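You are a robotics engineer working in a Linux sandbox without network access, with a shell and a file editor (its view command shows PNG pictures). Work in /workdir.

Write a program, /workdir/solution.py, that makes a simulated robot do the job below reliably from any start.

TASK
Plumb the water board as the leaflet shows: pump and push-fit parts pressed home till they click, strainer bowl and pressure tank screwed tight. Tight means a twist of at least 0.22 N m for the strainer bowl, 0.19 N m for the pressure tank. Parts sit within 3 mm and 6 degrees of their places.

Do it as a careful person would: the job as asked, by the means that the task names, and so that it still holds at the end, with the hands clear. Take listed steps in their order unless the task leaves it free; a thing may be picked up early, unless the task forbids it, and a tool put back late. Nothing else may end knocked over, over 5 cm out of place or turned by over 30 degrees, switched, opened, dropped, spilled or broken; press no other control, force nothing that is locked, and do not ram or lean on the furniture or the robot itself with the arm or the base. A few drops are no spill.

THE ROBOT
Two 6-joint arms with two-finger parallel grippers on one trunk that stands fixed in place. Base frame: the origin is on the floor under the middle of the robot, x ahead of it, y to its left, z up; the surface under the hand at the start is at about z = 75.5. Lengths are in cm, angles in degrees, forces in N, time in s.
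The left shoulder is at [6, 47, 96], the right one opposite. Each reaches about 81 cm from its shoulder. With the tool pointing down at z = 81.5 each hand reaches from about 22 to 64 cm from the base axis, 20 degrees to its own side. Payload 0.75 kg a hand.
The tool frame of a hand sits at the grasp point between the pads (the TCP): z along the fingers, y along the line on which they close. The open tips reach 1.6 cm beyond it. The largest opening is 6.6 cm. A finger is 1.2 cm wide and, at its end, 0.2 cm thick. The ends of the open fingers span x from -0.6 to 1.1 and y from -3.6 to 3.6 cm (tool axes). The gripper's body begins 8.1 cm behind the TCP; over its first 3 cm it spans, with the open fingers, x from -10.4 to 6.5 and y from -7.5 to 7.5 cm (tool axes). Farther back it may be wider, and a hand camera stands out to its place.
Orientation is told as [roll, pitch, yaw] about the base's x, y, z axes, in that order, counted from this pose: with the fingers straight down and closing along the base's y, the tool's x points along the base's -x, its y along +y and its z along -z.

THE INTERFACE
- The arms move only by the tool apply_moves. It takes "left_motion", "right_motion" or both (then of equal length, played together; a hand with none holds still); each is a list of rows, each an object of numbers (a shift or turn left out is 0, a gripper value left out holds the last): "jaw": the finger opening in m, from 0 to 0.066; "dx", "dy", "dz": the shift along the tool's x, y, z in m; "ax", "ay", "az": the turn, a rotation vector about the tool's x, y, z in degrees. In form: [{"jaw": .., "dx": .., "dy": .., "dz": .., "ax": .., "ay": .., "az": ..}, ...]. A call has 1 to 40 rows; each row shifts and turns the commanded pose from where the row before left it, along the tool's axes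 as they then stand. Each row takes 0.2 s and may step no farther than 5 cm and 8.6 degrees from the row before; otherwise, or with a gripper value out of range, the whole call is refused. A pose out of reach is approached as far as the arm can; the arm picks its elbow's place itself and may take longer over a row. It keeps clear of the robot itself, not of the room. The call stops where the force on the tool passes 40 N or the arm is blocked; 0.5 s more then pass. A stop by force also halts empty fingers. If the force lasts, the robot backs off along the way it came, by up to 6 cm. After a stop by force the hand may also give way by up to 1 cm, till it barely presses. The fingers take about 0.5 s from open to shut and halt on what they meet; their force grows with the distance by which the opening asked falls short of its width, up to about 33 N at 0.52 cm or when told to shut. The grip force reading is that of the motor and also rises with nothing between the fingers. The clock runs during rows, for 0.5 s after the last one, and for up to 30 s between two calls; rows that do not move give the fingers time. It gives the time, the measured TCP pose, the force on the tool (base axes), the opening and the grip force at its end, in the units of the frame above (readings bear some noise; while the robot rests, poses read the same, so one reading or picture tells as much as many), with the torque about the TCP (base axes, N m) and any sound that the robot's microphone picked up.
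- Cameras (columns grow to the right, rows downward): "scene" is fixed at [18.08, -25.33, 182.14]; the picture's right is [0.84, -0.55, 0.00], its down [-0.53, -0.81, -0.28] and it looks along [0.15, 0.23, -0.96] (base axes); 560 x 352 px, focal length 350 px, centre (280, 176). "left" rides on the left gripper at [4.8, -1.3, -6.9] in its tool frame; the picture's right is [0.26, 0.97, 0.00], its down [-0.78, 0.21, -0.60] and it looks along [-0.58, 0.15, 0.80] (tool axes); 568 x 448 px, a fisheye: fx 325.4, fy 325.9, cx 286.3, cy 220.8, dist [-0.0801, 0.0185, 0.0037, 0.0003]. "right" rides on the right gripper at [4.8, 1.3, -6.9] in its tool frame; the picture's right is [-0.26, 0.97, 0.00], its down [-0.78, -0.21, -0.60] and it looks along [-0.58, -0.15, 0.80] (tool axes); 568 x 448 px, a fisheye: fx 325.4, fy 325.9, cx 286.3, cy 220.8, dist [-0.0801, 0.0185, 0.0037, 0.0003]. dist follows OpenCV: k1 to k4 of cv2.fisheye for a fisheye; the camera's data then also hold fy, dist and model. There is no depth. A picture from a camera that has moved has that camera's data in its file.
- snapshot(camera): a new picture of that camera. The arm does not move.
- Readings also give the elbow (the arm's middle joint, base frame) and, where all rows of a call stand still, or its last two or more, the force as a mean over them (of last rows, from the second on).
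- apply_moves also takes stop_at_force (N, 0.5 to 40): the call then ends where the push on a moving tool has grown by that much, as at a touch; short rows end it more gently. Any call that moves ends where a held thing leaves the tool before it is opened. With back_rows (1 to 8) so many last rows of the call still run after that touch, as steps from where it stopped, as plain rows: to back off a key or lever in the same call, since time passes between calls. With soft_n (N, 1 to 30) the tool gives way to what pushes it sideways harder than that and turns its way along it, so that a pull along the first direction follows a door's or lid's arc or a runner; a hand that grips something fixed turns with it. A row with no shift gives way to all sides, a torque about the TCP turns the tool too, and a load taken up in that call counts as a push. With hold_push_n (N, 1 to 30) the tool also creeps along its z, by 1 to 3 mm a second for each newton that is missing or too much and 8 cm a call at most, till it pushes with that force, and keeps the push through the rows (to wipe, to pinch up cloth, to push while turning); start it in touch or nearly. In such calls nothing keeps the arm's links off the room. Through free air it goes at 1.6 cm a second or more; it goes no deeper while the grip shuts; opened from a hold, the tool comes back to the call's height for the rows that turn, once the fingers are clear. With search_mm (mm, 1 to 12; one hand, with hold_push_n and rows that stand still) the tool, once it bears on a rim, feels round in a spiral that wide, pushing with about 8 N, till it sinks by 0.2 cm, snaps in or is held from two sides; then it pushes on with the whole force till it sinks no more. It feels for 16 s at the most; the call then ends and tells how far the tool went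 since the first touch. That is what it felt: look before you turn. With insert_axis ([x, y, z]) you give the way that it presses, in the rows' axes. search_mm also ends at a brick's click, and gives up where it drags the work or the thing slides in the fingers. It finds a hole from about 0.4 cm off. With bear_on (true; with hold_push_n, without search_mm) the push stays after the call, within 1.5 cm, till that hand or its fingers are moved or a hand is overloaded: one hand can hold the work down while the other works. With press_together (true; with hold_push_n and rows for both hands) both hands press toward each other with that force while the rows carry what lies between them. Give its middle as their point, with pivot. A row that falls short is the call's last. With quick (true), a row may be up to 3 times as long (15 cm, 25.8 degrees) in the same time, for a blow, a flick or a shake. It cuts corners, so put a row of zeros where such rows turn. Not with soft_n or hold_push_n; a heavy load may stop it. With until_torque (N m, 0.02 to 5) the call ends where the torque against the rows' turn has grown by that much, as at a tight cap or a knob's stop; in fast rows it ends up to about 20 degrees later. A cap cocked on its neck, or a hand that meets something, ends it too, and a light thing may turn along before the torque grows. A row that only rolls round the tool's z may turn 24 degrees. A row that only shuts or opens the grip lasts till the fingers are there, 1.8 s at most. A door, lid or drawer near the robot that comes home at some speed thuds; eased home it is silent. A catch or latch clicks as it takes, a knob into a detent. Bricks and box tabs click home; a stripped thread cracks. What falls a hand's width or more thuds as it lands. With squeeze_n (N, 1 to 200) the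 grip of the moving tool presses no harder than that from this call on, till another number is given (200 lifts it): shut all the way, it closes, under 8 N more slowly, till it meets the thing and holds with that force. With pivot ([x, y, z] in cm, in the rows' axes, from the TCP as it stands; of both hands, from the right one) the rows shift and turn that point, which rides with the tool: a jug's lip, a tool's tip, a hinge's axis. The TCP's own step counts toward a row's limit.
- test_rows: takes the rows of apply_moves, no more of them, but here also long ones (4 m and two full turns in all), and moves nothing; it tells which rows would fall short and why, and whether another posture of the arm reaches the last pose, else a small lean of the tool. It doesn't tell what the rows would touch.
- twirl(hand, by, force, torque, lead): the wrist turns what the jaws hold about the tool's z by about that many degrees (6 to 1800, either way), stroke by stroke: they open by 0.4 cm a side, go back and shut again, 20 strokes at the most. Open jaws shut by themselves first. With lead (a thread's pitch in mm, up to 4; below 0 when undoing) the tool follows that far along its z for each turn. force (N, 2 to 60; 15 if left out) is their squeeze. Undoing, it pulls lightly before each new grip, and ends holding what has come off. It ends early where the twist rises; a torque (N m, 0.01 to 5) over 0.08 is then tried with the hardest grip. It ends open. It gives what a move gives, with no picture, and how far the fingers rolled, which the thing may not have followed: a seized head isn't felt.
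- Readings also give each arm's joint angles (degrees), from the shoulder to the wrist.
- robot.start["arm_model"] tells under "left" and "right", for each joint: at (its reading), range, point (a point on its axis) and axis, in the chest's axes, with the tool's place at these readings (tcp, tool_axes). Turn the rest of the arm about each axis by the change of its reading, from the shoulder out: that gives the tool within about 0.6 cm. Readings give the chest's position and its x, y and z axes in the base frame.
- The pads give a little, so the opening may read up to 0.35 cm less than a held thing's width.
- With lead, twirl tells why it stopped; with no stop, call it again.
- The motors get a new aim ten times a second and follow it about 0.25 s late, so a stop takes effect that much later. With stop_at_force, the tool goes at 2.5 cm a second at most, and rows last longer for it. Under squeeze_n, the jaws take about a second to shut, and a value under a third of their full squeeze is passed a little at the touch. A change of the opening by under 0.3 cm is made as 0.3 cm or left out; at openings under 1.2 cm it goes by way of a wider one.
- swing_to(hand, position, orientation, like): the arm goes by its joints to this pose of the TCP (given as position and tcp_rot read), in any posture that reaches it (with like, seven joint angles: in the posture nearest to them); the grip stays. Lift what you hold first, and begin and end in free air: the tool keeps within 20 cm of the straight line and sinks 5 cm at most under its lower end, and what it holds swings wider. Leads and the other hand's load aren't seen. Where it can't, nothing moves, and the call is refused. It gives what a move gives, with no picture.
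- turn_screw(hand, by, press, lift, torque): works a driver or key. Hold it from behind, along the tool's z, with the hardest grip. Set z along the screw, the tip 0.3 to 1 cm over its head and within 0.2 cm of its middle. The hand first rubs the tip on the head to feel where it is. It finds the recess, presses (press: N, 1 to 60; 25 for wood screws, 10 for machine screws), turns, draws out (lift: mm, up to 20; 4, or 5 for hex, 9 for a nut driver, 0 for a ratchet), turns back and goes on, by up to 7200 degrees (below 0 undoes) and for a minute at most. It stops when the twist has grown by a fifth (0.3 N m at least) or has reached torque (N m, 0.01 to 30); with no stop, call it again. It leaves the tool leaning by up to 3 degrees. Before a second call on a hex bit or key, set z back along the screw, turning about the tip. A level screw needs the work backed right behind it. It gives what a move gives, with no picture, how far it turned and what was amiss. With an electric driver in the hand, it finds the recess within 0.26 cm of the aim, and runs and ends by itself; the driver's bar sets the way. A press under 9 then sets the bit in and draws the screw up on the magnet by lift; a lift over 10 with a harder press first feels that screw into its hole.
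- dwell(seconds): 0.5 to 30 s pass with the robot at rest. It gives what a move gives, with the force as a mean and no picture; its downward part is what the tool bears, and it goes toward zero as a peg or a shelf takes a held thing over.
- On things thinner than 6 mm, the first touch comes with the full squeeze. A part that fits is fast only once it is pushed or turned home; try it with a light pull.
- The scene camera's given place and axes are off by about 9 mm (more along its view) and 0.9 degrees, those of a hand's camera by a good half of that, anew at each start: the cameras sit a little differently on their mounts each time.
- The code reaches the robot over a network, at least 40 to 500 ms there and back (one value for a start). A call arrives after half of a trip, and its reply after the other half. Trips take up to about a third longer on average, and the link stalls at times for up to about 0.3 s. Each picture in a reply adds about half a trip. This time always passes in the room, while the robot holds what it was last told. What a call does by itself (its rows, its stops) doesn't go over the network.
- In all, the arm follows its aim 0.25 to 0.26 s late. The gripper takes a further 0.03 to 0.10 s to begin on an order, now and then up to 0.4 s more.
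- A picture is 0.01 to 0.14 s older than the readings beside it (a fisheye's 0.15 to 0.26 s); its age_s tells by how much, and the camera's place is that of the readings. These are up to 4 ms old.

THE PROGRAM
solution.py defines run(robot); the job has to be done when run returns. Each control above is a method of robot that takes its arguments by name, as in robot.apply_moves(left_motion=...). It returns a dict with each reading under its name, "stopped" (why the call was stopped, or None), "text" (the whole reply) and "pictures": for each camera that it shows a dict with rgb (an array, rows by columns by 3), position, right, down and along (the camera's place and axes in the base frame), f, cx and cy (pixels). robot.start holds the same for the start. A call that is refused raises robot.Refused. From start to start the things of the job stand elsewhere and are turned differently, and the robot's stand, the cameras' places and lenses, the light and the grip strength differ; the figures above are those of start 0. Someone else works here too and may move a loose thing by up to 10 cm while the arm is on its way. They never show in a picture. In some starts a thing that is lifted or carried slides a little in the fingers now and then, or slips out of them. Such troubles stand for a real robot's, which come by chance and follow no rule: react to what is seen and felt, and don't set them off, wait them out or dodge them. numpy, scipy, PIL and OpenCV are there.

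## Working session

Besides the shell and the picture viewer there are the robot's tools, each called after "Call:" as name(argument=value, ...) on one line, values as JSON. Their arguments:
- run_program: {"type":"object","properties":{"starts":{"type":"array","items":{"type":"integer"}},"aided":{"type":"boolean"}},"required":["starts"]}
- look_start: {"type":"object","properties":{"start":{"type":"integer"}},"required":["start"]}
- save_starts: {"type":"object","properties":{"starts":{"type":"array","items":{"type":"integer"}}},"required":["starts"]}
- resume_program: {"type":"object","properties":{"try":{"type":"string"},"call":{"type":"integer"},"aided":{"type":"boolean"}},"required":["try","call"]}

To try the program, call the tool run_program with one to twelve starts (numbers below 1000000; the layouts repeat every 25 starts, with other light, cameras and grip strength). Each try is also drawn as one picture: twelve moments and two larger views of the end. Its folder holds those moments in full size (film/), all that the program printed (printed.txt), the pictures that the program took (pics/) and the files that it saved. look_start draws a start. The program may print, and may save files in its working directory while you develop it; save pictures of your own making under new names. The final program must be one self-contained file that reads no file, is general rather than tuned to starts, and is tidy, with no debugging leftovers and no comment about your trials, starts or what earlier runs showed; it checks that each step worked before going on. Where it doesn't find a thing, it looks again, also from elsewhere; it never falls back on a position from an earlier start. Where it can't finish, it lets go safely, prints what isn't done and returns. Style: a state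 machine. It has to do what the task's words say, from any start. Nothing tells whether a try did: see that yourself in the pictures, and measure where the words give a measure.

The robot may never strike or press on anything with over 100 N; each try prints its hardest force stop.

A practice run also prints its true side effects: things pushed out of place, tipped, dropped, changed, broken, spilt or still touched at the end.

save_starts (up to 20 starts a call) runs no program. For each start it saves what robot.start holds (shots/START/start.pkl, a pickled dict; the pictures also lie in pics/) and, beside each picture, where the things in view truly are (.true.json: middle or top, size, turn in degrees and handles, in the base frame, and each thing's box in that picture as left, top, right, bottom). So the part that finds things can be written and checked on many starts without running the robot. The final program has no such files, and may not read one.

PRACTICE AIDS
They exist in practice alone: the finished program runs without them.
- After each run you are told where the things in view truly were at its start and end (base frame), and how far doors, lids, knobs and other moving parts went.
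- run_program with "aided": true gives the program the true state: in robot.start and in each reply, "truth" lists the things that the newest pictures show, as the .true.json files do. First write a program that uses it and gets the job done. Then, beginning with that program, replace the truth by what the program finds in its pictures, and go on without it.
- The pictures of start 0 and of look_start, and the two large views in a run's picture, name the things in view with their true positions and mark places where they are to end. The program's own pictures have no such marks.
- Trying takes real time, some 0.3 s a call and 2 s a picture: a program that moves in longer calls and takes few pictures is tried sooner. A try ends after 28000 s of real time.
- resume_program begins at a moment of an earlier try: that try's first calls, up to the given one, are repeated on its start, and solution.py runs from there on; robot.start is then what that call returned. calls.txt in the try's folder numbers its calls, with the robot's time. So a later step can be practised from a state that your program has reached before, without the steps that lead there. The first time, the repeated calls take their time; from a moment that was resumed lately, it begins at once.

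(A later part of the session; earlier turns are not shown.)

```bash
cd /workdir && cat src/60_eyes.py src/62_find.py
```

```text
# ---------------------------------------------------------------- looking and calibrating

CAMERA = stiffness(0.25, 0.1)            # how well a calibrated arm knows its camera's pose


def best_pose(view, body, others, poses, blur, samples=160):
    """Scores of a stack of poses of the body, judged by the edges that it shows at its own pose."""
    outline = Outline(view, body, others, hidden_by_hand=False)
    if len(outline) < 8:
        return np.zeros(len(poses))
    outline.thin(samples)
    return np.concatenate([edge_scores(outline, view.project(carry(chunk, outline.local)), blur)
                           for chunk in np.array_split(poses, len(poses) // 500 + 1)])


def grid(*axes):
    return np.array(list(itertools.product(*axes)), float)


def steps(reach, size):
    return np.arange(-round(reach / size), round(reach / size) + 1) * size


class Eyes:
    """Takes pictures, and learns from them where the cameras and the hands truly are."""

    def __init__(self, rig):
        self.rig = rig
        self.board = Body('board', board_shape())
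        self.sightings = []

    def view(self, arm):
        """A new picture of an arm's camera, placed by the arm's calibration."""
        view = View(self.rig.robot.snapshot(camera=arm.side)['pictures'][arm.side])
        arm.joints = arm.nominal_joints(view.pose @ inverse(arm.stated_mount))
        arm.follow()
        other = self.rig.other(arm)
        view.arm, view.joints, view.width = arm, arm.joints, arm.width
        view.beside = finger_bodies(other.tool, other.width) + [Body('palm', PALM, other.tool)]
        self.place(view)
        return view

    @staticmethod
    def place(view, camera=None):
        arm = view.arm
        view.pose = arm.forward(view.joints) @ arm.mount if camera is None else camera
        view.hand = finger_bodies(view.pose @ inverse(arm.mount), view.width) + view.beside

    @staticmethod
    def fit_mount(arm, views):
        """Corrects a camera's place on its hand by the outline of the open fingers, which stay dark in all views."""
        light = np.percentile([view.rgb.mean(-1) for view in views], 75, axis=0)
        clear = np.clip((light / np.median(light) - 0.35) / 0.45, 0, 1)[..., None]
        view, fingers = copy.copy(views[0]), finger_bodies(np.eye(4), OPEN)
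        view.rgb, view.blurred = clear * WOOD + (1 - clear) * BLACK, {}
        view.pose, view.hand = arm.stated_mount, []
        shifts = translations(grid(steps(1.4, 0.14), steps(1.4, 0.14), steps(1.5, 0.3)))
        scores = sum(best_pose(view, finger, fingers, inverse(shifts) @ finger.pose, 6, 60) for finger in fingers)
        view.pose = shifts[scores.argmax()] @ arm.stated_mount
        fit = Fit([view], fingers, {view: stiffness(0.35, 0.4)}, anchors={view: arm.stated_mount})
        trace('mount', fit=fit, step=offset(arm.stated_mount, view.pose))
        if min(fit.support(finger)[0] for finger in fingers) < 0.6:
            raise Trouble(f'the {arm.side} camera did not see its fingers')
        arm.mount = view.pose

    def find_board(self, view):
        """Searches the whole working area for the board."""
        board, found = self.board, []
        board.pose = shift(48, 0, BOARD_TOP)
        places = translations(grid(48 + steps(12, 1), steps(22, 1), [BOARD_TOP]))
        tip = view.arm.forward(view.joints)[:3, 3]
        poses = np.concatenate([turn_about(tip, Z, yaw) @ places for yaw in steps(8, 4)])
        scores = best_pose(view, board, [], poses, 7)
        for _ in range(5):
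            board.pose = poses[scores.argmax()]
            scores[norm(poses[:, :3, 3] - board.position) < 2.5] = 0
            fit = Fit([view], [board], {board: stiffness(3, 1.5)}, spreads=(16, 10, 6, 3, 1.5))
            found.append((fit.support()[1] * (fit.support()[0] > 0.55), board.pose))
        count, seen = max(found, key=lambda item: item[0])
        board.pose = shift(*seen[:2, 3], BOARD_TOP) @ turn(Z, heading(seen[:3, 0]))
        if count < 100:
            board.pose = None
            return False
        self.place(view, board.pose @ inverse(seen) @ view.pose)
        return self.sight(view, 0)

    def sight(self, view, doubt):
        """Notes where the camera is by the board, to calibrate the arm by. It may be off by doubt degrees."""
        if len(Outline(view, self.board, [])) < 150:
            return False
        if doubt:
            tip = view.arm.forward(view.joints)[:3, 3]
            turns = grid(steps(doubt, 1.2), steps(doubt, 1.2), steps(1.3 * doubt, 2))
            poses = np.tile(np.eye(4), (len(turns), 1, 1))
            poses[:, :3, :3] = Rotation.from_rotvec(turns, degrees=True).as_matrix()
            poses = shift(tip) @ poses @ shift(-tip)
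            scores = best_pose(view, self.board, [], poses @ self.board.pose, 5) - 2e-4 * dot(turns, turns)
            self.place(view, inverse(poses[scores.argmax()]) @ view.pose)
        fit = Fit([view], [self.board], {view: stiffness(2, 1)}, self.rig.bodies,
                  spreads=(12, 7, 4, 2, 1.3) if doubt else (5, 2.5, 1.3))
        share, count = fit.support()
        if share < 0.55 or count < 50:
            return False
        self.note(view, fit.seen)
        return True

    def note(self, view, information):
        floor = np.linalg.inv(stiffness(0.1, 0.04))
        information = np.linalg.solve(np.eye(6) + information @ floor, information)
        self.sightings.append((view.arm, view.joints, inverse(self.board.pose) @ view.pose,
                               (information + information.T) / 2))

    def calibrate(self, move_board):
        """Finds the errors of both arms, and the board's place, that best explain all sightings."""
        arms, size = self.rig.arms, len(ERROR_SPREAD)
        spread = np.r_[ERROR_SPREAD, ERROR_SPREAD, np.full(3, 10 if move_board else 1e-4)]
        owners, joints, cameras, informations = (np.array(column) for column in zip(*self.sightings))

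        def board_at(x):
            return nudged(self.board.pose, np.r_[0, 0, x[-1], x[-3:-1], 0])

        def misses(x):
            expected = np.zeros(cameras.shape)
            for arm, error in zip(arms, x[:2 * size].reshape(2, size)):
                expected[owners == arm] = arm.forward(joints[owners == arm], error) @ arm.mount
            return offset(expected, board_at(x) @ cameras)

        x = np.r_[arms[0].error, arms[1].error, 0, 0, 0]
        for _ in range(4 if move_board else 1):
            here = misses(x)
            jacobian = np.stack([(misses(x + 1e-3 * e) - here) / 1e-3 for e in np.eye(len(x))], -1)
            weights = informations / np.sqrt(1 + np.einsum('ni,nij,nj->n', here, informations, here) / 12)[:, None, None]
            matrix = np.einsum('nia,nij,njb->ab', jacobian, weights, jacobian, optimize=True) + np.diag(spread ** -2)
            x = x - np.linalg.solve(matrix, np.einsum('nia,nij,nj->a', jacobian, weights, here) + x / spread ** 2)
        arms[0].error, arms[1].error = x[:2 * size].reshape(2, size)
        self.board.pose = board_at(x)
        return misses(np.r_[x[:-3], 0, 0, 0])

    def orient(self, views):
        """Finds the board and calibrates both arms by a first round of views."""
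        for arm in self.rig.arms:
            self.fit_mount(arm, [view for view in views if view.arm is arm])
        for view in views:
            self.place(view)
        central = sorted(views, key=lambda view: norm(view.on_level(view.centre, BOARD_TOP) - (50, 0, BOARD_TOP)))
        if not any(self.find_board(view) for view in central[:8]):
            raise Trouble('the board was not found')
        for final in (False, True):
            for view in central:
                known = sum(sighting[0] is view.arm for sighting in self.sightings)
                self.place(view)
                if self.sight(view, 0 if final else 6 if known < 3 else 2.4) and not final:
                    self.calibrate(True)
            if not final:
                self.sightings = []
        if min(sum(sighting[0] is arm for sighting in self.sightings) for arm in self.rig.arms) < 3:
            raise Trouble('a camera saw too little of the board')
        self.calibrate(True)
        for view in views:
            self.place(view)

    def anchor(self, view):
        """Places a close view by the board; tells whether enough of the board showed."""
        start = view.pose
        fit = Fit([view], [self.board], {view: stiffness(0.6, 0.3)}, self.rig.bodies, spreads=(12, 6, 3, 1.5))
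        share, count = fit.support()
        trace('anchor', fit=fit, step=offset(start, view.pose))
        if share < 0.5 or count < 25:
            self.place(view)
            return False
        self.place(view, view.pose)
        self.note(view, fit.seen)
        return True

    def spot(self, part, views, options, doubt):
        """Fits the part from the best of these optional poses on; tells the share of its edges that were found."""
        start, others = part.pose, [body for body in self.rig.bodies if body is not part]
        misses = norm(carry(options, part.shape.marks) - carry(start, part.shape.marks)).mean(1)
        scores = sum(best_pose(view, part, [*others, *view.hand], options, 4, 100) for view in views) / len(views)
        part.pose = options[(scores - 0.03 * misses).argmax()]
        fit = Fit(views, [part], {part: doubt}, others, spreads=(8, 4, 2.5, 1.5), anchors={part: start})
        share, count = fit.support()
        trace('spot', fit=fit, step=offset(start, part.pose))
        return share * count / (count + 5)

    def spot_standing(self, part, view, reach):
        """Corrects the pose of a part that is at rest within reach of where it is believed to be."""
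        middle = part.middle
        yaws = steps(12 * reach, 6) if part.folds or abs(part.pose[2, 2]) < 0.95 else [0]
        options = np.concatenate([translations(grid(steps(reach, reach / 8), steps(reach, reach / 8), [0]))
                                  @ turn_about(middle, Z, yaw) @ part.pose for yaw in yaws])
        tilt = 3 if part.leans else 0.3
        return self.spot(part, [view], options, tied(part, shift(middle), (tilt, tilt, 10), (reach, reach, 0.35)))

    def spot_held(self, arm, views, hand, reach):
        """Corrects the grip by which the arm holds its load. hand is where the tool truly is."""
        part, pads = arm.load, hand @ shift(PAD)
        part.pose = hand @ inverse(arm.grip)
        slides = translations(grid(steps(reach, reach / 5), [0], steps(reach, reach / 5)))
        options = np.concatenate([pads @ slides @ turn(Y, swung) @ inverse(pads) @ part.pose for swung in steps(20 * reach, 4)])
        hinge = frame(hand[:3, 1], part.pose[:3, :3] @ arm.handle.axis, pads[:3, 3])
        turns = (8 if arm.handle.use == SHIFT else 0.8, 10 * reach, 6 * reach)
        share = self.spot(part, views, options, tied(part, hinge, turns, (0.4 * reach, 0.4 * reach, 0.1)))
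        if share > part.faint:
            arm.grip = inverse(part.pose) @ hand
        arm.follow()
        return share
# ---------------------------------------------------------------- finding things

CELL, CORNER, CELLS = 0.6, np.array([18.0, -78.0, TABLE + 0.2]), (120, 260, 16)


def resting_poses(part):
    """The ways in which a part can rest on a level surface, with its middle over the origin."""
    points, tilts = part.shape.edges(part.shape.middle + 1000 * Y)[0] - part.shape.middle, np.arange(-2, 183, 2)
    poses = []
    for spin in np.arange(0, 360 / part.folds, 90) if part.folds else [0]:
        turns = turn(Y, tilts) @ turn(Z, spin)
        heights = -carry(turns, points)[..., 2].min(1)
        for k in range(1, len(tilts) - 1):
            stable = heights[k] <= heights[max(k - 5, 0):k + 6].min()
            if stable and (spin == 0 or 0 < tilts[k] < 180) and not (part.two_ended and tilts[k] > 170):
                poses.append((heights[k], shift(0, 0, heights[k]) @ turns[k] @ shift(-part.shape.middle)))
    lowest = min(height for height, _ in poses)
    return [rest for k, (height, rest) in enumerate(poses) if k == 0 or height < 1.5 * lowest]


def swatches(body, count=40):
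    """Points spread just under a body's upper surface, and their colours."""
    spots = np.c_[grid(*2 * [np.linspace(-1, 1, 41) * body.shape.reach]), np.zeros(41 * 41)]
    found = []
    for way in [Z] + [unit(Z + side) for side in (X, Y, -X, -Y)]:
        eye = body.middle + 100 * way
        rays = unit(carry(frame(way, X + Y, body.middle), spots) - eye)
        depth, colour, _, index = cast([body], eye, rays)
        found.append(np.c_[eye + rays[index == 0] * (depth[index == 0, None] + 0.3), colour[index == 0]])
    found = np.vstack(found)
    return np.hsplit(found[np.random.default_rng(0).choice(len(found), count)], 2)


def alike(tones, wanted, paler=1.0, richer=1.0):
    """How much each tone is like the wanted one, or a paler or richer shade of it, from 0 to 1."""
    hues, hue = tones[..., 1:], wanted[..., 1:]
    miss = hues - hue * np.clip(dot(hues, hue) / (dot(hue, hue) + 1e-6), paler, richer)[..., None]
    spread = 0.14 + 0.15 * norm(hue - tone(WOOD)[1:])
    return np.exp(-0.5 * (dot(miss, miss) / spread ** 2 + ((tones[..., 0] - wanted[..., 0]) / 0.45) ** 2))


class Survey:
    """A set of views, searched for things that aren't among the known bodies."""

    def __init__(self, views, known):
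        self.views, self.known, self.volumes = views, known, {}

    def evidence(self):
        """For each view: its tones, how unexplained they are, the cells that it sees and their pixels."""
        centres, evidence = CORNER + CELL * np.indices(CELLS).reshape(3, -1).T, []
        for view in self.views:
            columns, rows = view.size // 3
            pixels = grid(np.arange(rows), np.arange(columns))[:, ::-1] * 3 + 1
            rays = view.rays(pixels)
            depth, colour, trust, index = cast([*self.known, *view.hand], view.position, rays)
            tones = tone(cv2.resize(view.rgb[:3 * rows, :3 * columns], (columns, rows), interpolation=cv2.INTER_AREA))
            tones, level = tones.reshape(-1, 3), (view.on_level(pixels, TABLE) - CORNER) / CELL
            wood = (index < 0) & ((level > 0) & (level < CELLS))[:, :2].all(1) & (norm(tones - tone(WOOD)) < 0.7)
            if wood.sum() > 100:
                tones = tones - np.median(tones[wood], 0) + tone(WOOD)
            at = view.project(centres)
            cells = np.flatnonzero(view.shows(at))
            at = (at[cells] // 3).astype(np.int32) @ np.array([1, columns], np.int32)
            free = norm(centres[cells] - view.position) < depth[at] + 0.5
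            evidence.append((tones, 1 - alike(tones, tone(colour)), cells[free].astype(np.int32), at[free]))
        return evidence

    def volume(self, colour):
        """For each cell, how well the views agree that something new of this colour stands out there."""
        if colour not in self.volumes:
            total, count = np.zeros(np.prod(CELLS), np.float32), np.full(np.prod(CELLS), 0.5, np.float32)
            for tones, new, cells, at in self.evidence:
                total[cells] += (alike(tones, tone(colour), 0.7, 1.5) * new)[at]
                count[cells] += 1
            agreed = (total / count).reshape(CELLS)
            self.volumes[colour] = (agreed - cv2.blur(agreed, (25, 25))).ravel()
        return self.volumes[colour]

    def guesses(self, part, count):
        """The poses at rest at which the part's colours agree best with the views."""
        places = np.indices(CELLS[:2]).reshape(2, -1).T
        places = places[(np.abs(CORNER[:2] + CELL * places - self.known[0].position[:2] - (7, 0)) < (27, 60)).all(1)]
        spots = np.c_[CORNER[:2] + CELL * places, np.full(len(places), TABLE + 0.5)]
        levels = np.full(len(places), TABLE)
        for body in self.known:
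            if body.name in ('board', 'rack', 'holder'):
                levels[body.distance(spots, 1.0) < 0] = body.position[2]
        strides = np.array([CELLS[1] * CELLS[2], CELLS[2], 1])
        starts = places @ strides[:2] + np.round((levels - TABLE) / CELL).astype(int)
        chosen = []
        for rest in resting_poses(part):
            points, colours = swatches(Body('guess', part.shape, rest))
            low = points[:, 2] < 7
            volumes = [self.volume(tuple(colour)) for colour in colours[low]]
            weights = np.minimum(norm(tone(colours[low]) - tone(WOOD)), 1) ** 2
            found, yaws = [], np.arange(0, 360, 15) if part.folds or abs(rest[2, 2]) < 0.99 else [0]
            for yaw in yaws:
                jumps = np.maximum(np.round((carry(turn(Z, yaw), points[low]) - 0.2 * Z) / CELL), (-99, -99, 0)).astype(int)
                scores = np.average([volume.take(starts + jump, mode='clip')
                                     for volume, jump in zip(volumes, jumps @ strides)], 0, weights)
                for _ in range(3 if len(yaws) > 1 else 20):
                    best = scores.argmax()
                    found.append((scores[best], shift(*spots[best, :2], levels[best]) @ turn(Z, yaw) @ rest))
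                    scores[norm(spots - spots[best]) < 2] = -1
            chosen += [item for item in sorted(found, key=lambda item: -item[0])[:24] if self.is_free(part, item[1])]
        best = max([score for score, _ in chosen], default=0)
        judged = [self.glance(part, guess, score / best) for score, guess in chosen if score > 0.25 * best]
        chosen = []
        for _, guess in sorted(judged, key=lambda item: -item[0]):
            if len(chosen) < count and all(unlikeness(part, guess, other) > 0.3 * part.shape.reach for other in chosen):
                chosen.append(guess)
        return chosen

    def is_free(self, part, guess):
        marks = carry(guess, part.shape.marks)
        return all(np.mean(body.distance(marks, 0.0) < -0.4) < 0.1 for body in self.known)

    def glance(self, part, guess, colours):
        """A quick rating of a guess by its edges, and the guess shifted to where they agree best."""
        part.pose = guess
        poses = translations(grid(steps(0.6, 0.2), steps(0.6, 0.2), [0])) @ guess
        scores = sum((best_pose(view, part, [], poses, 2.5, 50) for view in self.showing(part)[:3]), np.zeros(len(poses)))
        return scores.max() / 3 + 0.2 * colours, poses[scores.argmax()]

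    def showing(self, body):
        """The views that show the body past the fingers, the nearest first."""
        marks, shown = carry(body.pose, body.shape.marks[:12]), []
        for view in sorted(self.views, key=lambda view: norm(view.position - body.middle)):
            inside = view.shows(view.project(marks))
            if len(shown) < 8 and inside.mean() > 0.3:
                clear = cast(view.hand, view.position, unit(marks - view.position))[0] > norm(marks - view.position)
                shown += [view] * bool((inside & clear).mean() > 0.4)
        return shown

    def nearest(self, body, count):
        """The views that show most of the body's edges."""
        return sorted(self.showing(body), key=lambda view: -Outline(view, body, self.known).weights.sum())[:count]

    def check(self, body, guess, doubt):
        """Fits the body from the guess on; tells the share of its edges that were found."""
        body.pose = guess
        views = [copy.copy(view) for view in self.nearest(body, 4)]
        fit = Fit(views, [body], {body: doubt} | dict.fromkeys(views, CAMERA), self.known, spreads=(8, 4, 2.5, 1.5))
        share, count = fit.support()
        return share * count / (count + 5), body.pose

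    def find_stand(self, stand, around):
        """Searches the neighbourhood of a pose for one of the big things that stay on the table."""
        stand.pose = around
        poses = np.concatenate([translations(grid(steps(12, 0.8), steps(12, 0.8), [0])) @ around @ turn(Z, yaw)
                                for yaw in steps(20, 4)])
        scores, found = sum(best_pose(view, stand, self.known, poses, 6, 100) for view in self.nearest(stand, 3)), []
        for _ in range(3):
            guess = poses[np.argmax(scores)]
            scores = scores * (norm(poses[:, :3, 3] - guess[:3, 3]) > 2)
            found.append(self.check(stand, guess, stiffness((0.05, 0.05, 4), (1, 1, 0.05))))
        share, stand.pose = max(found, key=lambda item: item[0])
        return share

    def find_at_home(self, part, home):
        """Tells whether the part is where its stand keeps it."""
        share, _ = self.check(part, home, stiffness((0.3, 0.3, 10), 0.3))
        part.pose, part.leans = levelled(part, home), False
        return share > part.faint

    def find_part(self, part):
        """Tries the part wherever its colours show; tells the share of its edges at the best place."""
        found = [(*self.check(part, guess, stiffness((5, 5, 12), (0.8, 0.8, 0.3))), guess) for guess in self.guesses(part, 4)]
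        share, leaning, guess = max(found, key=lambda item: item[0], default=(0, None, None))
        if leaning is None:
            part.pose = None
            return 0
        upright = swing(carry(leaning, part.shape.middle), leaning[:3, :3] @ guess[2, :3], Z) @ leaning
        part.leans = self.check(part, upright, stiffness((0.2, 0.2, 12), (0.8, 0.8, 0.3)))[0] < share - 0.06
        part.pose = leaning if part.leans else levelled(part, guess)
        return share


def levelled(part, rest):
    """The part's pose, brought to the height that it has when it rests on its support."""
    return shift(0, 0, carry(rest, part.shape.middle)[2] - part.middle[2]) @ part.pose


def unlikeness(part, a, b):
    """How far the part's ends lie apart between two poses, apart from turns that don't show."""
    ends = part.shape.middle + part.shape.reach * np.array([Z, -Z, X * (part.folds == 1), Y * (part.folds == 1)])
    gap = norm(carry(a, ends) - carry(b, ends)).max()
    return max(gap, part.shape.reach * norm(np.cross(a[:3, 1], b[:3, 1]))) if part.folds == 2 else gap


def homes(part, rack, holder):
    """The poses in which the two stands keep a part."""
    colour = part.name.split()[0]
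    places = {'ring': (rack, -4.5, 0.5, 0.8, 0), 'bowl': (rack, -11.5, 4, 0, 0), 'tank': (holder, 4, -4, -1, 0),
              'long link': (holder, -6, 0, -1.7, 0), 'short link': (holder, 3.25, 4.5, -1.7, 90),
              f'{colour} riser': (rack, 3.5, {'blue': -5.2, 'red': 5.2}.get(colour, 0), -1.8, 0),
              f'{colour} valve': (rack, 11.5, {'red': -5.2, 'green': 5.2}.get(colour, 0), 0, 0)}
    if part.name not in places:
        return []
    stand, x, y, z, yaw = places[part.name]
    return [stand.pose @ shift(x, y, z) @ turn(Z, yaw)]
```

```bash
cd /workdir && cat dev/wrap.py dev/exp.py dev/ed.py dev/S.py dev/build.py; cat tmp/p2.py; cat tmp/exp35.py; cat tmp/tr.py tmp/pt.py
```

```text
"""dev wrapper: logging, pictures, checkpoints"""
import S
from S import *
from tru import poses_from
class Rec:
    def __init__(s,robot,n=0):
        s._r=robot; s.start=robot.start; s.Refused=robot.Refused; s.n=n; s.last=robot.start; s.truth=None; s.f=open('moves.txt','w'); s.g=open('aims.txt','w')
    def __getattr__(s,name):
        def f(**kw):
            r=getattr(s._r,name)(**kw); s.n+=1
            if name!='snapshot': s.last=r
            if r.get('truth'): s.truth=r['truth']
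            if name=='apply_moves' and JOB[0] is not None:
                h='left' if 'left_motion' in kw else 'right'; a=getattr(JOB[0].rig,h)
                s.g.write(json.dumps([s.n,h,len(kw[h+'_motion']),a.aim.round(3).tolist(),r[h+'_joint angles'],r[h+'_position'],a.load.name if a.load else '',a.aim_known,sys._getframe(2).f_code.co_name,sys._getframe(3).f_code.co_name,sys._getframe(4).f_code.co_name,bool(r['stopped'])])+'\n'); s.g.flush()
            if name=='apply_moves':
                h='left' if 'left_motion' in kw else 'right'
                s.f.write(f"{s.n} {h} {len(kw.get(h+'_motion',[]))} t{r['time']} {r[h+'_position']} F{r[h+'_contact_force']} T{r[h+'_ft_torque']} w{r[h+'_width']} g{r[h+'_gripper_force']} {r['stopped']} "+str({k:v for k,v in r.items() if not k.startswith(('left_','right_','chest')) and k not in('text','time','pictures','stopped','truth')})+'\n'); s.f.flush()
            return r
        return f
LOG=[None]; JOB=[None]; NP=[0]
def fmt(v):
    if isinstance(v,(float,np.floating)): return f'{v:.2f}'
    if isinstance(v,np.ndarray): return '['+' '.join(f'{x:.2f}' for x in v.ravel())+']'
    return str(v)
def trace(*words,**k):
    job=JOB[0]; fit=k.pop('fit',None)
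    if fit is not None:
        sh,c=fit.support(); k=dict(share=sh,n=int(c),**k); NP[0]+=1; k['pic']=NP[0]
        if words[0]=='spot' and job.rig.robot.truth: k['err']=versus(job,fit.things[0])
        vs=list(dict.fromkeys(o.view for o in fit.outlines))
        if vs: os.makedirs('fits',exist_ok=True); cv2.imwrite(f'fits/{NP[0]:03d}.jpg',tile([draw(v,fit.outlines,1.5,text=f'{NP[0]} {v.arm.side} {words[0]} {fit.support(view=v)[0]:.2f}') for v in vs],len(vs))[...,::-1].copy())
    LOG[0].write(f'{job.rig.robot.n:4d} '+' '.join(map(fmt,words))+' '+' '.join(f'{a}={fmt(b)}' for a,b in k.items())+'\n'); LOG[0].flush()
S.trace=trace
def dump(job,state):
    r=job.rig.robot; job.rig.robot=None
    keep=[(p,p.__dict__.pop('grips',None)) for p in job.parts]
    os.makedirs('ck',exist_ok=True); pickle.dump((job,state),open(f'ck/{r.n}.pkl','wb'))
    job.rig.robot=r
    for p,g in keep:
        if g is not None: p.grips=g
def begin(robot,cls,ck=None):
    LOG[0]=open('log.txt','w')
    if ck is None: job=cls(Rec(robot)); state='survey'
    else:
        run,n=ck; job,state=pickle.load(open(f'/workdir/runs/{run}/ck/{n}.pkl','rb')); job.__class__=cls; job.rig.robot=Rec(robot,n)
        for p,q in zip(job.parts,make_parts()):
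            for a,v in q.__dict__.items():
                if a not in('pose','fitted','leans','threaded','setbacks','turned') or not hasattr(p,a): setattr(p,a,v)
        job.board.shape=board_shape(); job.__dict__.setdefault('trouble',None)
    JOB[0]=job
    return job,state
def snap(job):
    for p in job.parts:
        if p.pose is None or p.leans: continue
        low=carry(p.pose,p.shape.edges(p.shape.middle+1000*Y)[0])[:,2].min()
        levels=np.array([74,76.2,77.0,74.5,74.4,75.2] if abs(p.pose[2,2])>.9 and ('link' in p.name or 'riser' in p.name or p.name in('ring','tank')) else [74,76.2])
        if p.name=='ring': levels=np.array([77.0])
        p.pose=shift(0,0,levels[np.abs(levels-low).argmin()]-low)@p.pose
def start_no(): return int(os.getcwd().split('start')[-1])
def quick(robot,cls):
    """skips the survey if an earlier run of this start has one"""
    import glob
    for f in sorted(glob.glob(f'/workdir/runs/*_start{start_no()}/ck/42.pkl'))[::-1]:
        run=f.split('/')[3]
        if int(run[:3])<33 or not os.path.exists(f) or os.path.samefile(f'/workdir/runs/{run}','.'): continue
        job,state=begin(robot,cls,(run,42)); job.rig.robot.n=0
        for arm in job.rig.arms:
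            arm.read(robot.start); arm.aim,arm.aim_known=arm.joints+arm.lag(arm.joints),False
        job.rig.robot.n=1000; snap(job); job.rig.bodies[1].shape=wall_shape()
        return job,'choose'
    return begin(robot,cls)
def enter(job,state):
    dump(job,state.__name__); trace('==',state.__name__,job.part and job.part.name,t=float(job.rig.robot.last['time']),cpu=time.process_time(),real=time.strftime('%H:%M:%S'))
def truth_of(job,name):
    return [(t['centre'],t['tilt'],t['yaw']) for t in job.rig.robot.truth or [] if name in t['name']]
def versus(job,part):
    out=[]
    for t in job.rig.robot.truth or []:
        if part.name.split()[-1] in t['name']:
            c=carry(part.pose,{'pump':(0,.45,0)}.get(part.name,(-.75*('valve' in part.name),0,0))+t['size'][2]/2*Z)
            out.append((norm(c-t['centre']),fmt(c-t['centre'])+f" tilt {angle(part.pose[:3,2],Z):.1f}/{t['tilt']}"))
    return min(out)[1] if out else '-'
from wrap import *
import wrap as W
class J(Job): pass
def run(robot):
    s=start_no()
    job,state=begin(robot,J,{22:('035_start22',1032),14:('035_start14',1042),16:('035_start16',1042)}[s])
    rig,arm=job.rig,job.arm; other=rig.other(arm)
    def shot(tag):
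        v=job.eyes.view(other); save(f'{tag}.png',v.rgb[::-1,::-1]); job.show(tag)
        trace('   ',[(t['centre'],t['foot_top_z'],t['tilt'],t['yaw']) for t in rig.robot.truth if 'pump' in t['name']])
    shot('s0')
    for f in (9,16,22):
        try: rig.bear(arm,job.over(job.height()-0.1),f,job.foot)
        except Halted as e: trace(str(e)[:80])
        shot(f's{f}')
    rig.bear(arm,arm.tool,3,job.foot); shot('relaxed')
    rig.grip(arm,6.2); shot('open')
def sub(path,old,new,count=1):
    p='/workdir/src/'+path.replace('.py','')+'.py' if not path.startswith('/') else path
    s=open(p).read()
    assert old in s,(path,old)
    assert count!=1 or s.count(old)==1,(path,s.count(old),old)
    open(p,'w').write(s.replace(old,new))
def between(path,first,last,new):
    """replace from the start of first up to (not including) last"""
    p='/workdir/src/'+path.replace('.py','')+'.py' if not path.startswith('/') else path
    s=open(p).read(); i=s.index(first); j=s.index(last,i+1) if last else len(s)
    open(p,'w').write(s[:i]+new+s[j:])
import os; os.environ['OPENBLAS_NUM_THREADS']='1'
import glob as _g
for _f in sorted(_g.glob('/workdir/src/*.py')): exec(compile(open(_f).read(),_f,'exec'))
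import pickle,json,time,sys
from geo import save,tile,start,truth,calls
np.set_printoptions(precision=2,suppress=True,linewidth=200)
def draw(view,outlines,s=1,crop=None,flip=True,text=None):
    im=cv2.resize(view.rgb,None,fx=s,fy=s,interpolation=cv2.INTER_CUBIC)
    for o in outlines:
        if o.view is not view: continue
        f=getattr(o,'found',np.ones(len(o)))
        for p,k in zip(view.project(o.points()),f):
            cv2.circle(im,tuple(int(v) for v in ((p+.5)*s-.5)*16),16 if s>1.5 else 8,(0,255,0) if k>.5 else (255,0,255),-1,cv2.LINE_AA,4)
    if crop is not None:
        c,r=crop; c=np.clip(c,r,view.size-r); im=im[int((c[1]-r)*s):int((c[1]+r)*s),int((c[0]-r)*s):int((c[0]+r)*s)]
    if flip and view.dist is not None: im=im[::-1,::-1].copy()
    if text is not None: cv2.putText(im,str(text),(4,18),0,.55,(255,255,0),2)
    return im
def render(view,bodies,step=1):
    u,v=np.meshgrid(np.arange(0,view.size[0],step),np.arange(0,view.size[1],step))
    d,c,t,i=cast(bodies+view.hand,view.position,view.rays(np.stack([u,v],-1).reshape(-1,2).astype(float)))
    return c.reshape(u.shape+(3,)).astype(np.uint8)
import glob,sys,os
def text(): return '\n\n'.join(open(f).read().rstrip('\n')+'\n' for f in sorted(glob.glob('/workdir/src/*.py')))
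if __name__=='__main__': open(sys.argv[1] if len(sys.argv)>1 else '/workdir/solution.py','w').write(text())
from ld import *
import glob
PARTS=make_parts()
def tru(s):
    T={}
    for c in ('scene','left','right'):
        for t in json.load(open(glob.glob(f'shots/{s}/pics/*{c}.true.json')[0]))['things']: T[(t['name'],tuple(t['centre']))]=t
    return list(T.values())
def snap(job):
    for p in job.parts:
        if p.pose is None or p.leans: continue
        low=carry(p.pose,p.shape.edges(p.shape.middle+1000*Y)[0])[:,2].min()
        levels=np.array([74,76.2,77.0,74.5,74.4,75.2] if abs(p.pose[2,2])>.9 and ('link' in p.name or 'riser' in p.name or p.name in('ring','tank')) else [74,76.2])
        if p.name=='ring': levels=np.array([77.0])
        p.pose=shift(0,0,levels[np.abs(levels-low).argmin()]-low)@p.pose
def scene(s):
    f=sorted(g for g in glob.glob(f'runs/*_start{s}/ck/42.pkl') if int(g[5:8])>=33)
    if f:
        job=pickle.load(open(f[-1],'rb'))[0]
    elif s<12:
        rig,e,V,T=pickle.load(open(f'tmp/sv{s}.pkl','rb')); b=e.board; F=pickle.load(open(f'tmp/fd{s}.pkl','rb'))
        job=J.__new__(J); job.rig,job.eyes,job.board,job.planner,job.parts=rig,e,b,Planner(rig,b),make_parts()
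        for p in job.parts: p.pose=F.get(p.name)
        rig.bodies=[b,Body('wall',wall_shape(),b.pose),Body('rack',rack_shape(),F['rack']),Body('holder',holder_shape(),F['holder']),Body('leaflet',leaflet_shape(),F['leaflet'])]+job.parts
        for a in rig.arms: a.joints=HOME.copy()
    else: return None
    job.rig.bodies[1].shape=wall_shape()
    for p,q in zip(job.parts,PARTS):
        for a,v in q.__dict__.items():
            if a not in('pose','fitted','leans','threaded','setbacks'): setattr(p,a,v)
        p.grips=q.grips
    snap(job)
    return job
def views_of(job,d):
    out=[]
    for f in sorted(glob.glob(d+'/pics/*.png'))[3:]:
        side=f[:-4].split('_')[-1]; c=json.load(open(f[:-3]+'json')); c['rgb']=cv2.imread(f)[...,::-1].copy()
        v=View(c); arm=getattr(job.rig,side); v.arm=arm; v.joints=arm.nominal_joints(v.pose@inverse(arm.stated_mount)); v.width=6.6; v.beside=[]; Eyes.place(v); out.append(v)
    return out
if __name__=='__main__':
  for s in eval(sys.argv[1]):
    job=scene(s)
    if job is None: continue
    rig,e,pl=job.rig,job.eyes,job.planner; out=[]; t=time.process_time()
    for p in job.parts:
        try:
            if p.pose is None: raise Trouble
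            arm,g,h=pl.pick_for(p); c=pl.pick_costs(arm,p,Grips(p,g[None],[h]))[0]; w=pl.way_on(arm,p,g,h,pl.seat_costs(p))
            gap=rig.gaps(arm.balls(arm.solve(p.pose@g),min(h.diameter+h.play,OPEN)),[p])
            o=f"{p.name[:7]}:{arm.side[0]}{'*' if h.play<1 else ''}{'FPS'[h.use]} d{h.diameter:.1f} {c:.0f}/{angle((p.pose@g)[:3,2],-Z):.0f} g{gap:.2f} {w.kind}{w.cost:.0f}"
            if w.kind=='fix':
                o+=f'/{angle(g[:3,2],-Z):.0f}'
                if w.cost+c<12: o=None
            if w.kind=='pass': o+=f'/{angle(p.grips.poses[w.index][:3,2],-Z):.0f}'
            if w.kind=='lay': o+=f'@{carry(inverse(e.board.pose),w.place[:3,3])[:2].round()}t{angle(w.place[:3,2],Z):.0f}'
            if o: out.append(o)
        except Trouble as x: out.append(f'{p.name} FAIL')
        p.pose=e.board.pose@p.seat
    print(s,e.board.position[:2].round(),'t%.0f'%(time.process_time()-t),' | '.join(out),flush=True)
from wrap import *
import wrap as W, traceback
class J(Job): pass
def drive(job,state,until):
    while state and state!=until:
        W.enter(job,state); state=job.step(state)
        if state==job.finish: return False
    return True
def part(job,name): return [p for p in job.parts if p.name==name][0]
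def only(job,name):
    p=part(job,name); job.parts.remove(p); job.parts.insert(0,p); job.part=p
    return drive(job,job.pick,job.done)
def ring(job,k):
    rig=job.rig; p=job.part=part(job,'ring')
    arm,g,h=job.planner.pick_for(p)
    p.pinch=[(4.6,200),(0,4),(0,10),(0,200),(0,200)][k]; p.holds=lambda *a:True
    if k==4:
        h=h._replace(diameter=0.4,play=1.4); g=g@shift(0,2.32,0)
    job.take(arm,g,h)
    def shot(tag):
        v=job.eyes.view(arm); save(f'{tag}.png',v.rgb[::-1,::-1]); trace('shot',tag,arm.width,truth_of(job,'ring'),z=arm.tool[2,3])
    shot('r0'); rig.play(arm,[{}]*10); shot('r1')
    for i in range(4):
        try: rig.line(arm,shift(0,0,0.5 if i<3 else 3)@arm.tool,0.05)
        except Trouble as e: trace('TROUBLE',str(e)[:80])
        shot(f'r{i+2}')
def hand(job):
    rig=job.rig; a,b=rig.left,rig.right; out=[]
    for k,(z,y) in enumerate([(-Z,X),(-Z,Y),(-Z,-X),(-Z,-Y),(unit((.3,-1,-.3)),X),(unit((.3,-1,-.3)),Z)]):
        T=frame(z,y,(40,8,92)); q=a.solve(T)
        if a.slack(q)<1: continue
        try:
            rig.travel(a,q,OPEN if k%2 else 2.0); c=carry(T,(0,0,-9))
            rig.travel(b,job.planner.viewpoint(b,c,(26,32),lambda s:norm(s)/10+12*unit(s)[:,2]**2,clear=12),OPEN)
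        except Trouble as e: trace('TROUBLE',str(e)); continue
        v=job.eyes.view(b); out.append((v.rgb,v.pose,v.focal,v.centre,v.dist,a.tool,a.width,a.joints))
    pickle.dump(out,open('hand.pkl','wb'))
    rig.park(b); rig.park(a); res=[]; rnd=np.random.default_rng(0)
    for arm in rig.arms:
        n=0
        while n<120:
            T=frame(unit(rnd.normal(size=3)+(0,0,-1.2)),rnd.normal(size=3),rnd.uniform((15,-25,78),(40,25,110)))
            q=arm.nominal_joints(T)
            if arm.slack(q)<3: continue
            B=arm.balls(q,OPEN); d=(norm(B[:,:2])-B[:,3]).min()
            if not 5<d<20: continue
            n+=1; step=inverse(arm.nominal(arm.aim))@T
            row=dict(zip(('dx','dy','dz','ax','ay','az'),map(float,(*step[:3,3]/100,*Rotation.from_matrix(step[:3,:3]).as_rotvec(degrees=True)))))
            try: r=rig.robot.test_rows(**{arm.side+'_motion':[row]}); res.append((arm.side,q,r['text']))
            except Exception as e: res.append((arm.side,q,'REFUSED '+str(e)))
    pickle.dump(res,open('body.pkl','wb'))
def curve(job):
    arm,rig=job.arm,job.rig; p=job.part
    rig.line(arm,turn_about(job.seat[:3,3],Z,job.swing[1]-5)@job.hold@shift(0,0,-3.25)) if 0 else None
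    job.swing=(job.swing[0],job.swing[1]); job.wind_back(); s0=job.spin(); rig.heard=''
    for d in range(1,32,2):
        try: rig.move(arm,[arm.solve(turn_about(job.seat[:3,3],Z,s0-d)@job.hold)],0.2)
        except Trouble as e: trace('TROUBLE',str(e)[:80]); break
        trace('curve',d,s0-job.spin(),T=arm.torque,s=rig.heard)
def run(robot):
    S.PATIENCE=3; s=start_no()
    job,state=quick(robot,J)
    if s in (15,17,18,19,21): return ring(job,(15,17,18,19,21).index(s))
    if s==20: return hand(job)
    if only(job,'pump'): job.done()
    if s in (12,22,23):
        lg=job.let_go
        def let_go(arm):
            if sys._getframe(1).f_code.co_name=='screw': curve(job)
            lg(arm)
        job.let_go=let_go; W.dump=lambda *a:None
    only(job,'tank')
import sys,glob,re,collections
run=sys.argv[1]; only=sys.argv[2] if len(sys.argv)>2 else ''; excl=sys.argv[3].split(',') if len(sys.argv)>3 else []
for d in sorted(glob.glob(f'runs/{run}_start*'),key=lambda d:int(d.split('start')[1])):
    st=''; out=[]
    try: L=open(d+'/log.txt').read().split('\n')
    except Exception: continue
    for l in L:
        m=re.match(r' *(\d+) == (\w+) (.*?) t=',l)
        if m: st=(m[3],m[2])
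        m=re.match(r' *(\d+) (TROUBLE|CRASH) (.*)',l)
        if m and only in st[0] and st[0] not in excl:
            t=m[3].replace('the ','').replace(st[0],'').replace('  ',' ').strip()[:70]
            if out and out[-1][1:3]==[st,t]: out[-1][3]+=1
            else: out.append([m[1],st,t,1])
    print(d.split('start')[1]+':',' | '.join(f"{n} {s[0]}/{s[1]}: {t}"+(f' x{c}' if c>1 else '') for n,s,t,c in out))
import sys,glob,re,subprocess
# print the short log of one part: pt.py RUN starts part [maxlines] [regex]
run,starts,part=sys.argv[1],eval(sys.argv[2]),sys.argv[3]; mx=int(sys.argv[4]) if len(sys.argv)>4 else 999
rx=sys.argv[5] if len(sys.argv)>5 else r'gripped|way|over|dipped|in|F\d+|TROUBLE|swing|started|pulled|turned|laid|rests|located|the'
for s in starts:
    print('---',s); on=False; n=0
    for l in open(f'runs/{run}_start{s}/log.txt'):
        m=re.match(r' *(\d+) == (\w+) (.*?) t=',l)
        if m: on=m[3]==part; continue
        if on and re.match(rf' *\d+ ({rx}) ',l):
            l=l.rstrip()
            l=re.sub(r' tilt=\[(\S+) (\S+) \S+\]',lambda m:f' t{float(m[1]):.1f},{float(m[2]):.1f}',l)
            l=re.sub(r' F=\[(\S+) (\S+) (\S+)\]',lambda m:' F'+','.join(f'{float(x):.0f}' for x in m.groups()),l)
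            l=re.sub(r'T=\[\S+ \S+ (\S+)\]',r'Tz\1',l); l=re.sub(r'\b0\.(\d)',r'.\1',l); l=re.sub(r' s=$','',l)
            l=re.sub(r'np.int64|xy=|share=|step=|the \w+ arm stopped |\(\w+ hand\)|; the commanded.*| \(the readings.*|the force on the tool passed its |miss=\[[^]]*\]','',l)
            l=re.sub(r'q=\[([^]]*)\]',lambda m:'q='+','.join(f'{float(x):.0f}' for x in m[1].split()),l)
            print(l.strip()[:170]); n+=1
            if n>=mx: break
```

View /workdir/start0/pics/000_scene.png

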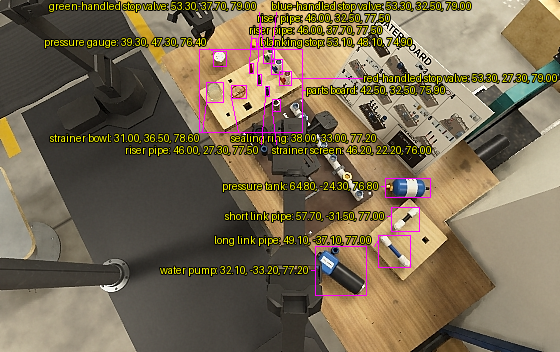

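```bash
cd /workdir && grep -E "gripped|shot|take" runs/035_start21/log.txt | cut -c1-230; cat tmp/bd.py; cat tmp/ld.py; cat src/40_fit.py
```

```text
1000 take left handle=Handle(middle=(0, 0, 0.2), axis=array([0., 0., 1.]), diameter=0.4, bite=0.7, cost=0, use=0, slide=0, slant=(-4, 4), play=1.4) at=[41.64 17.64 77.20] tilt=0.09
import sys,re; sys.path.insert(0,'dev')
from S import *
r=pickle.load(open('/workdir/runs/035_start20/body.pkl','rb')); st=start(20); A={h:Arm(h,st) for h in ('left','right')}
rows=[]
for s,q,t in r:
    if 'its end' in t: continue
    B=A[s].balls(q,OPEN); d=norm(B[:,:2])-B[:,3]; k=d.argmin(); hit='body' in t
    m=re.search(r'short by ([\d.]+)',t)
    rows.append((d[k],hit,B[k],m and m[1],B))
rows.sort(key=lambda x:x[0])
print('hits');  [print(f'{d:.1f}',b,m) for d,h,b,m,_ in rows if h]
print('free');  [print(f'{d:.1f}',b) for d,h,b,m,_ in [x for x in rows if not x[1]][:12]]
print('----')
best=[]
H=np.array([x[1] for x in rows]); BB=np.array([x[4] for x in rows])
for a in np.arange(6,24,1.):
  for b in np.arange(6,24,1.):
    for zt in np.arange(76,100,2.):
        d=(norm(np.maximum(np.abs(BB[...,:3]-(0,0,0))-(a,b,zt),0))-BB[...,3]).min(1)
        for m in (0,2,4,6,8): best.append((int(((d<m+.01)!=H).sum()),int((H&(d>=m+.01)).sum()),a,b,zt,m))
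best.sort(); print(best[:15],len(H))
for a in (13,15,17):
  for zt in (80,82,85,88):
    d=(norm(np.maximum(BB[...,[0,2]]-(a,zt),0))-BB[...,3]).min(1)
    print(a,zt,[(m,int((H&(d>=m)).sum()),int((~H&(d<m)).sum())) for m in (1,2,3,4,6)])
import sys; sys.path.insert(0,'dev')
from wrap import *
import types; m=types.ModuleType('exp'); sys.modules['exp']=m
class J(Job): pass
m.J=J
def load(run,n): return pickle.load(open(f'runs/{run}/ck/{n}.pkl','rb'))[0]
# ---------------------------------------------------------------- pictures and model fitting

TONE_AXES = np.array([[1 / 3, 1 / 3, 1 / 3], [1.0, -1.0, 0.0], [-0.7, -0.7, 1.4]]).T


def tone(rgb):
    """Log brightness and two log colour ratios; differences of these don't depend on the light."""
    return np.log(np.asarray(rgb, np.float32) + 14) @ TONE_AXES.astype(np.float32)


class View:
    """A picture with its lens and the pose of its camera."""

    def __init__(self, picture):
        self.rgb = np.ascontiguousarray(picture['rgb'][..., :3])
        self.pose = frame(picture['along'], picture['down'], picture['position'])
        self.focal = np.array([picture['f'], picture.get('fy', picture['f'])], float)
        self.centre = np.array([picture['cx'], picture['cy']], float)
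        self.dist = np.array(picture['dist']) if picture.get('model') == 'fisheye' else None
        self.size = np.array(self.rgb.shape[1::-1])
        self.hand, self.blurred = [], {}

    @property
    def position(self):
        return self.pose[:3, 3]

    def _bend(self, theta):
        if self.dist is None:
            return np.tan(np.minimum(theta, 1.5))
        return theta * np.polyval(np.r_[self.dist[::-1], 1], np.minimum(theta, 1.4) ** 2)

    def project(self, points):
        local = (points - self.position) @ self.pose[:3, :3]
        radius = np.hypot(local[..., 0], local[..., 1]) + 1e-9
        scale = self._bend(np.arctan2(radius, local[..., 2])) / radius
        return local[..., :2] * scale[..., None] * self.focal + self.centre

    def rays(self, pixels):
        flat = (pixels - self.centre) / self.focal
        radius = norm(flat) + 1e-9
        angles = np.linspace(0, 1.4, 400)
        theta = np.interp(radius, self._bend(angles), angles)
        local = np.concatenate([flat * (np.sin(theta) / radius)[..., None], np.cos(theta)[..., None]], -1)
        return local @ self.pose[:3, :3].T

    def shows(self, pixels, margin=4):
        inside = ((pixels > margin) & (pixels < self.size - 1 - margin)).all(-1)
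        return inside & (norm(pixels - self.centre) < 0.97 * self.focal[0] - margin)

    def sample(self, pixels, image=None):
        grid = pixels.reshape(-1, pixels.shape[-2], 2).astype(np.float32)
        image = self.rgb.astype(np.float32) if image is None else image
        values = cv2.remap(image, grid, None, cv2.INTER_LINEAR, borderMode=cv2.BORDER_REPLICATE)
        return values.reshape(pixels.shape[:-1] + image.shape[2:])

    def tones(self, blur):
        if blur not in self.blurred:
            self.blurred = {blur: cv2.GaussianBlur(tone(self.rgb), (0, 0), blur * 0.6)}
        return self.blurred[blur]

    def on_level(self, pixels, z):
        """Where the rays through these pixels meet the height z."""
        rays = self.rays(pixels)
        return self.position + rays * ((z - self.position[2]) / np.minimum(rays[..., 2], -1e-3))[..., None]


class Outline:
    """The edges of a body that should show in a view, with the colours on their two sides."""

    def __init__(self, view, body, others, hidden_by_hand=True):
        self.view, self.body = view, body
        scene = [body] + [b for b in [*others, *view.hand * hidden_by_hand] if b is not body and b.pose is not None]
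        local, tangents, steps, trust = body.shape.edges(carry(inverse(body.pose), view.position))
        points = carry(body.pose, local)
        pixels = view.project(points)
        along = (view.project(points + 0.01 * tangents @ body.pose[:3, :3].T) - pixels) * 100
        normals = unit(along)[:, ::-1] * (1, -1)
        weights = trust * np.minimum(norm(along) * steps / 5, 1)
        keep = np.flatnonzero(view.shows(pixels) & (weights > 0.02))
        probes = pixels[keep] + np.array([0, -1.0, 1.0])[:, None, None] * normals[keep]
        rays = view.rays(probes)
        rays[0] = unit(points[keep] - view.position)
        depth, colour, backing, index = cast(scene, view.position, rays.reshape(-1, 3))
        tones = tone(colour.reshape(3, -1, 3)[1:])
        own = index.reshape(3, -1)[1:] == 0
        good = ((depth[:len(keep)] > norm(points[keep] - view.position) - 0.03) & own.any(0)
                & (norm(tones[0] - tones[1]) > 0.12) & (backing.reshape(3, -1)[1:] >= 0).all(0))
        keep = keep[good]
        self.local, self.normals, self.weights = local[keep], normals[keep], weights[keep]
        self.tones, self.own = tones[:, good], own[:, good]

    def __len__(self):
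        return len(self.local)

    def thin(self, count):
        """Keeps about so many samples, of equal weight."""
        total = np.cumsum(self.weights)
        keep = np.searchsorted(total, (np.arange(count) + 0.5) / count * total[-1])
        keep, self.weights = np.unique(keep, return_counts=True)
        self.local, self.normals = self.local[keep], self.normals[keep]
        self.tones, self.own = self.tones[:, keep], self.own[:, keep]

    def points(self):
        return carry(self.body.pose, self.local)

    def likeness(self, before, after):
        """How well the tones on the two sides of an edge agree with the model, from 0 to 1."""
        expected = self.tones[0] - self.tones[1]
        size = norm(expected)
        seen = before - after
        strength = dot(seen, expected / size[:, None])
        score = np.clip(strength / np.clip(0.4 * size, 0.1, 0.45), 0, 1) * (strength / (norm(seen) + 1e-6)) ** 2
        for side, tones, own in zip((before, after), self.tones, self.own):
            spread = np.where(own, 0.35, 0.7) + 0.3 * norm(tones[:, 1:])
            score = score * np.exp(-0.5 * (norm(side[..., 1:] - tones[:, 1:]) / spread) ** 2)
        return score

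    def search(self, reach):
        """Finds the candidate edges on a line across each sample."""
        self.pixels = self.view.project(self.points())
        steps = np.arange(-reach - 3, reach + 4.0)
        line = self.pixels + steps[:, None, None] * self.normals
        sideways = self.normals[:, ::-1] * (1, -1)
        profile = self.view.sample(np.stack([line - sideways, line, line + sideways])).mean(0)
        tones = tone(profile)
        score = self.likeness((tones[:-6] + 2 * tones[1:-5]) / 3, (2 * tones[5:-1] + tones[6:]) / 3)
        slope = norm(2 * (profile[3:-1] - profile[1:-3]) + 0.5 * (profile[4:] - profile[:-4]))
        left, here, right = slope[:-2], slope[1:-1], slope[2:]
        fine = 0.5 * (left - right) / np.minimum(left - 2 * here + right, -1e-6)
        self.offsets = steps[3:-3, None] + np.clip(fine, -0.5, 0.5)
        self.scores = np.where((here >= left) & (here > right) & self.view.shows(line[3:-3], 2), score, 0)

    def match(self, spread):
        """Residual in pixels, weight and gradient by the point's position, for each sample."""
        points = self.points()
        pixels = self.view.project(points)
        misses = self.offsets - dot(pixels - self.pixels, self.normals)
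        merit = self.scores * np.exp(-0.5 * (misses / spread) ** 2)
        best = merit.argmax(0), np.arange(len(self))
        gradient = dot(self.view.project(points + 0.01 * np.eye(3)[:, None]) - pixels, self.normals).T * 100
        share = merit[best] / (merit.sum(0) + 0.15)
        self.found = np.minimum(2 * merit[best], 1)
        return misses[best], self.weights * share, gradient, points


class Fit:
    """Moves free cameras and bodies till the models' edges lie on the pictures' edges.

    free maps each thing to the information matrix that ties it to the pose it starts from.
    """

    def __init__(self, views, bodies, free, others=(), spreads=(10, 5, 2.5, 1.3), anchors=None):
        self.things = list(free)
        self.anchors = {thing: thing.pose.copy() for thing in free} | (anchors or {})
        self.free = free
        scene = list(bodies) + [b for b in others if b not in bodies]
        for spread in spreads:
            self.outlines = [Outline(view, body, scene) for view in views for body in bodies
                             if view in free or body in free]
            self.outlines = [o for o in self.outlines if len(o)]
            for outline in self.outlines:
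                outline.search(int(2 * spread) + 2)
            for factor in (1, 0.85, 0.7, 0.7):
                self._step(max(spread * factor, 1.2))

    def _step(self, spread):
        size = 6 * len(self.things)
        self.seen, pull = np.zeros((size, size)), np.zeros(size)
        for outline in self.outlines:
            misses, weights, gradient, points = outline.match(spread)
            jacobian = np.zeros((len(outline), size))
            for thing, sign in ((outline.body, 1), (outline.view, -1)):
                if thing in self.free:
                    at = 6 * self.things.index(thing)
                    jacobian[:, at:at + 3] = sign * np.radians(np.cross(points - thing.position, gradient))
                    jacobian[:, at + 3:at + 6] = sign * gradient
            weighted = jacobian.T * weights / (0.8 * spread) ** 2
            self.seen += weighted @ jacobian
            pull += weighted @ misses
        self.information = self.seen.copy()
        for i, thing in enumerate(self.things):
            block = slice(6 * i, 6 * i + 6)
            self.information[block, block] += self.free[thing]
            pull[block] += self.free[thing] @ offset(thing.pose, self.anchors[thing])
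        for thing, step in zip(self.things, np.linalg.solve(self.information, pull).reshape(-1, 6)):
            thing.pose = nudged(thing.pose, step)

    def support(self, body=None, view=None):
        """Share of the expected edges that were found, and the number found."""
        chosen = [o for o in self.outlines if body in (None, o.body) and view in (None, o.view)]
        found = sum(o.weights @ o.found for o in chosen)
        return found / (sum(o.weights.sum() for o in chosen) + 1e-6), found

    def covariance(self, thing):
        at = 6 * self.things.index(thing)
        return np.linalg.inv(self.information)[at:at + 6, at:at + 6]


def edge_scores(outline, pixels, blur):
    """Mean likeness of the outline at each of a stack of pixel positions."""
    image = outline.view.tones(blur)
    sides = [outline.view.sample(pixels + side * blur * outline.normals, image) for side in (-1, 1)]
    score = outline.likeness(*sides) * outline.view.shows(pixels)
    return score @ outline.weights / outline.weights.sum()
```

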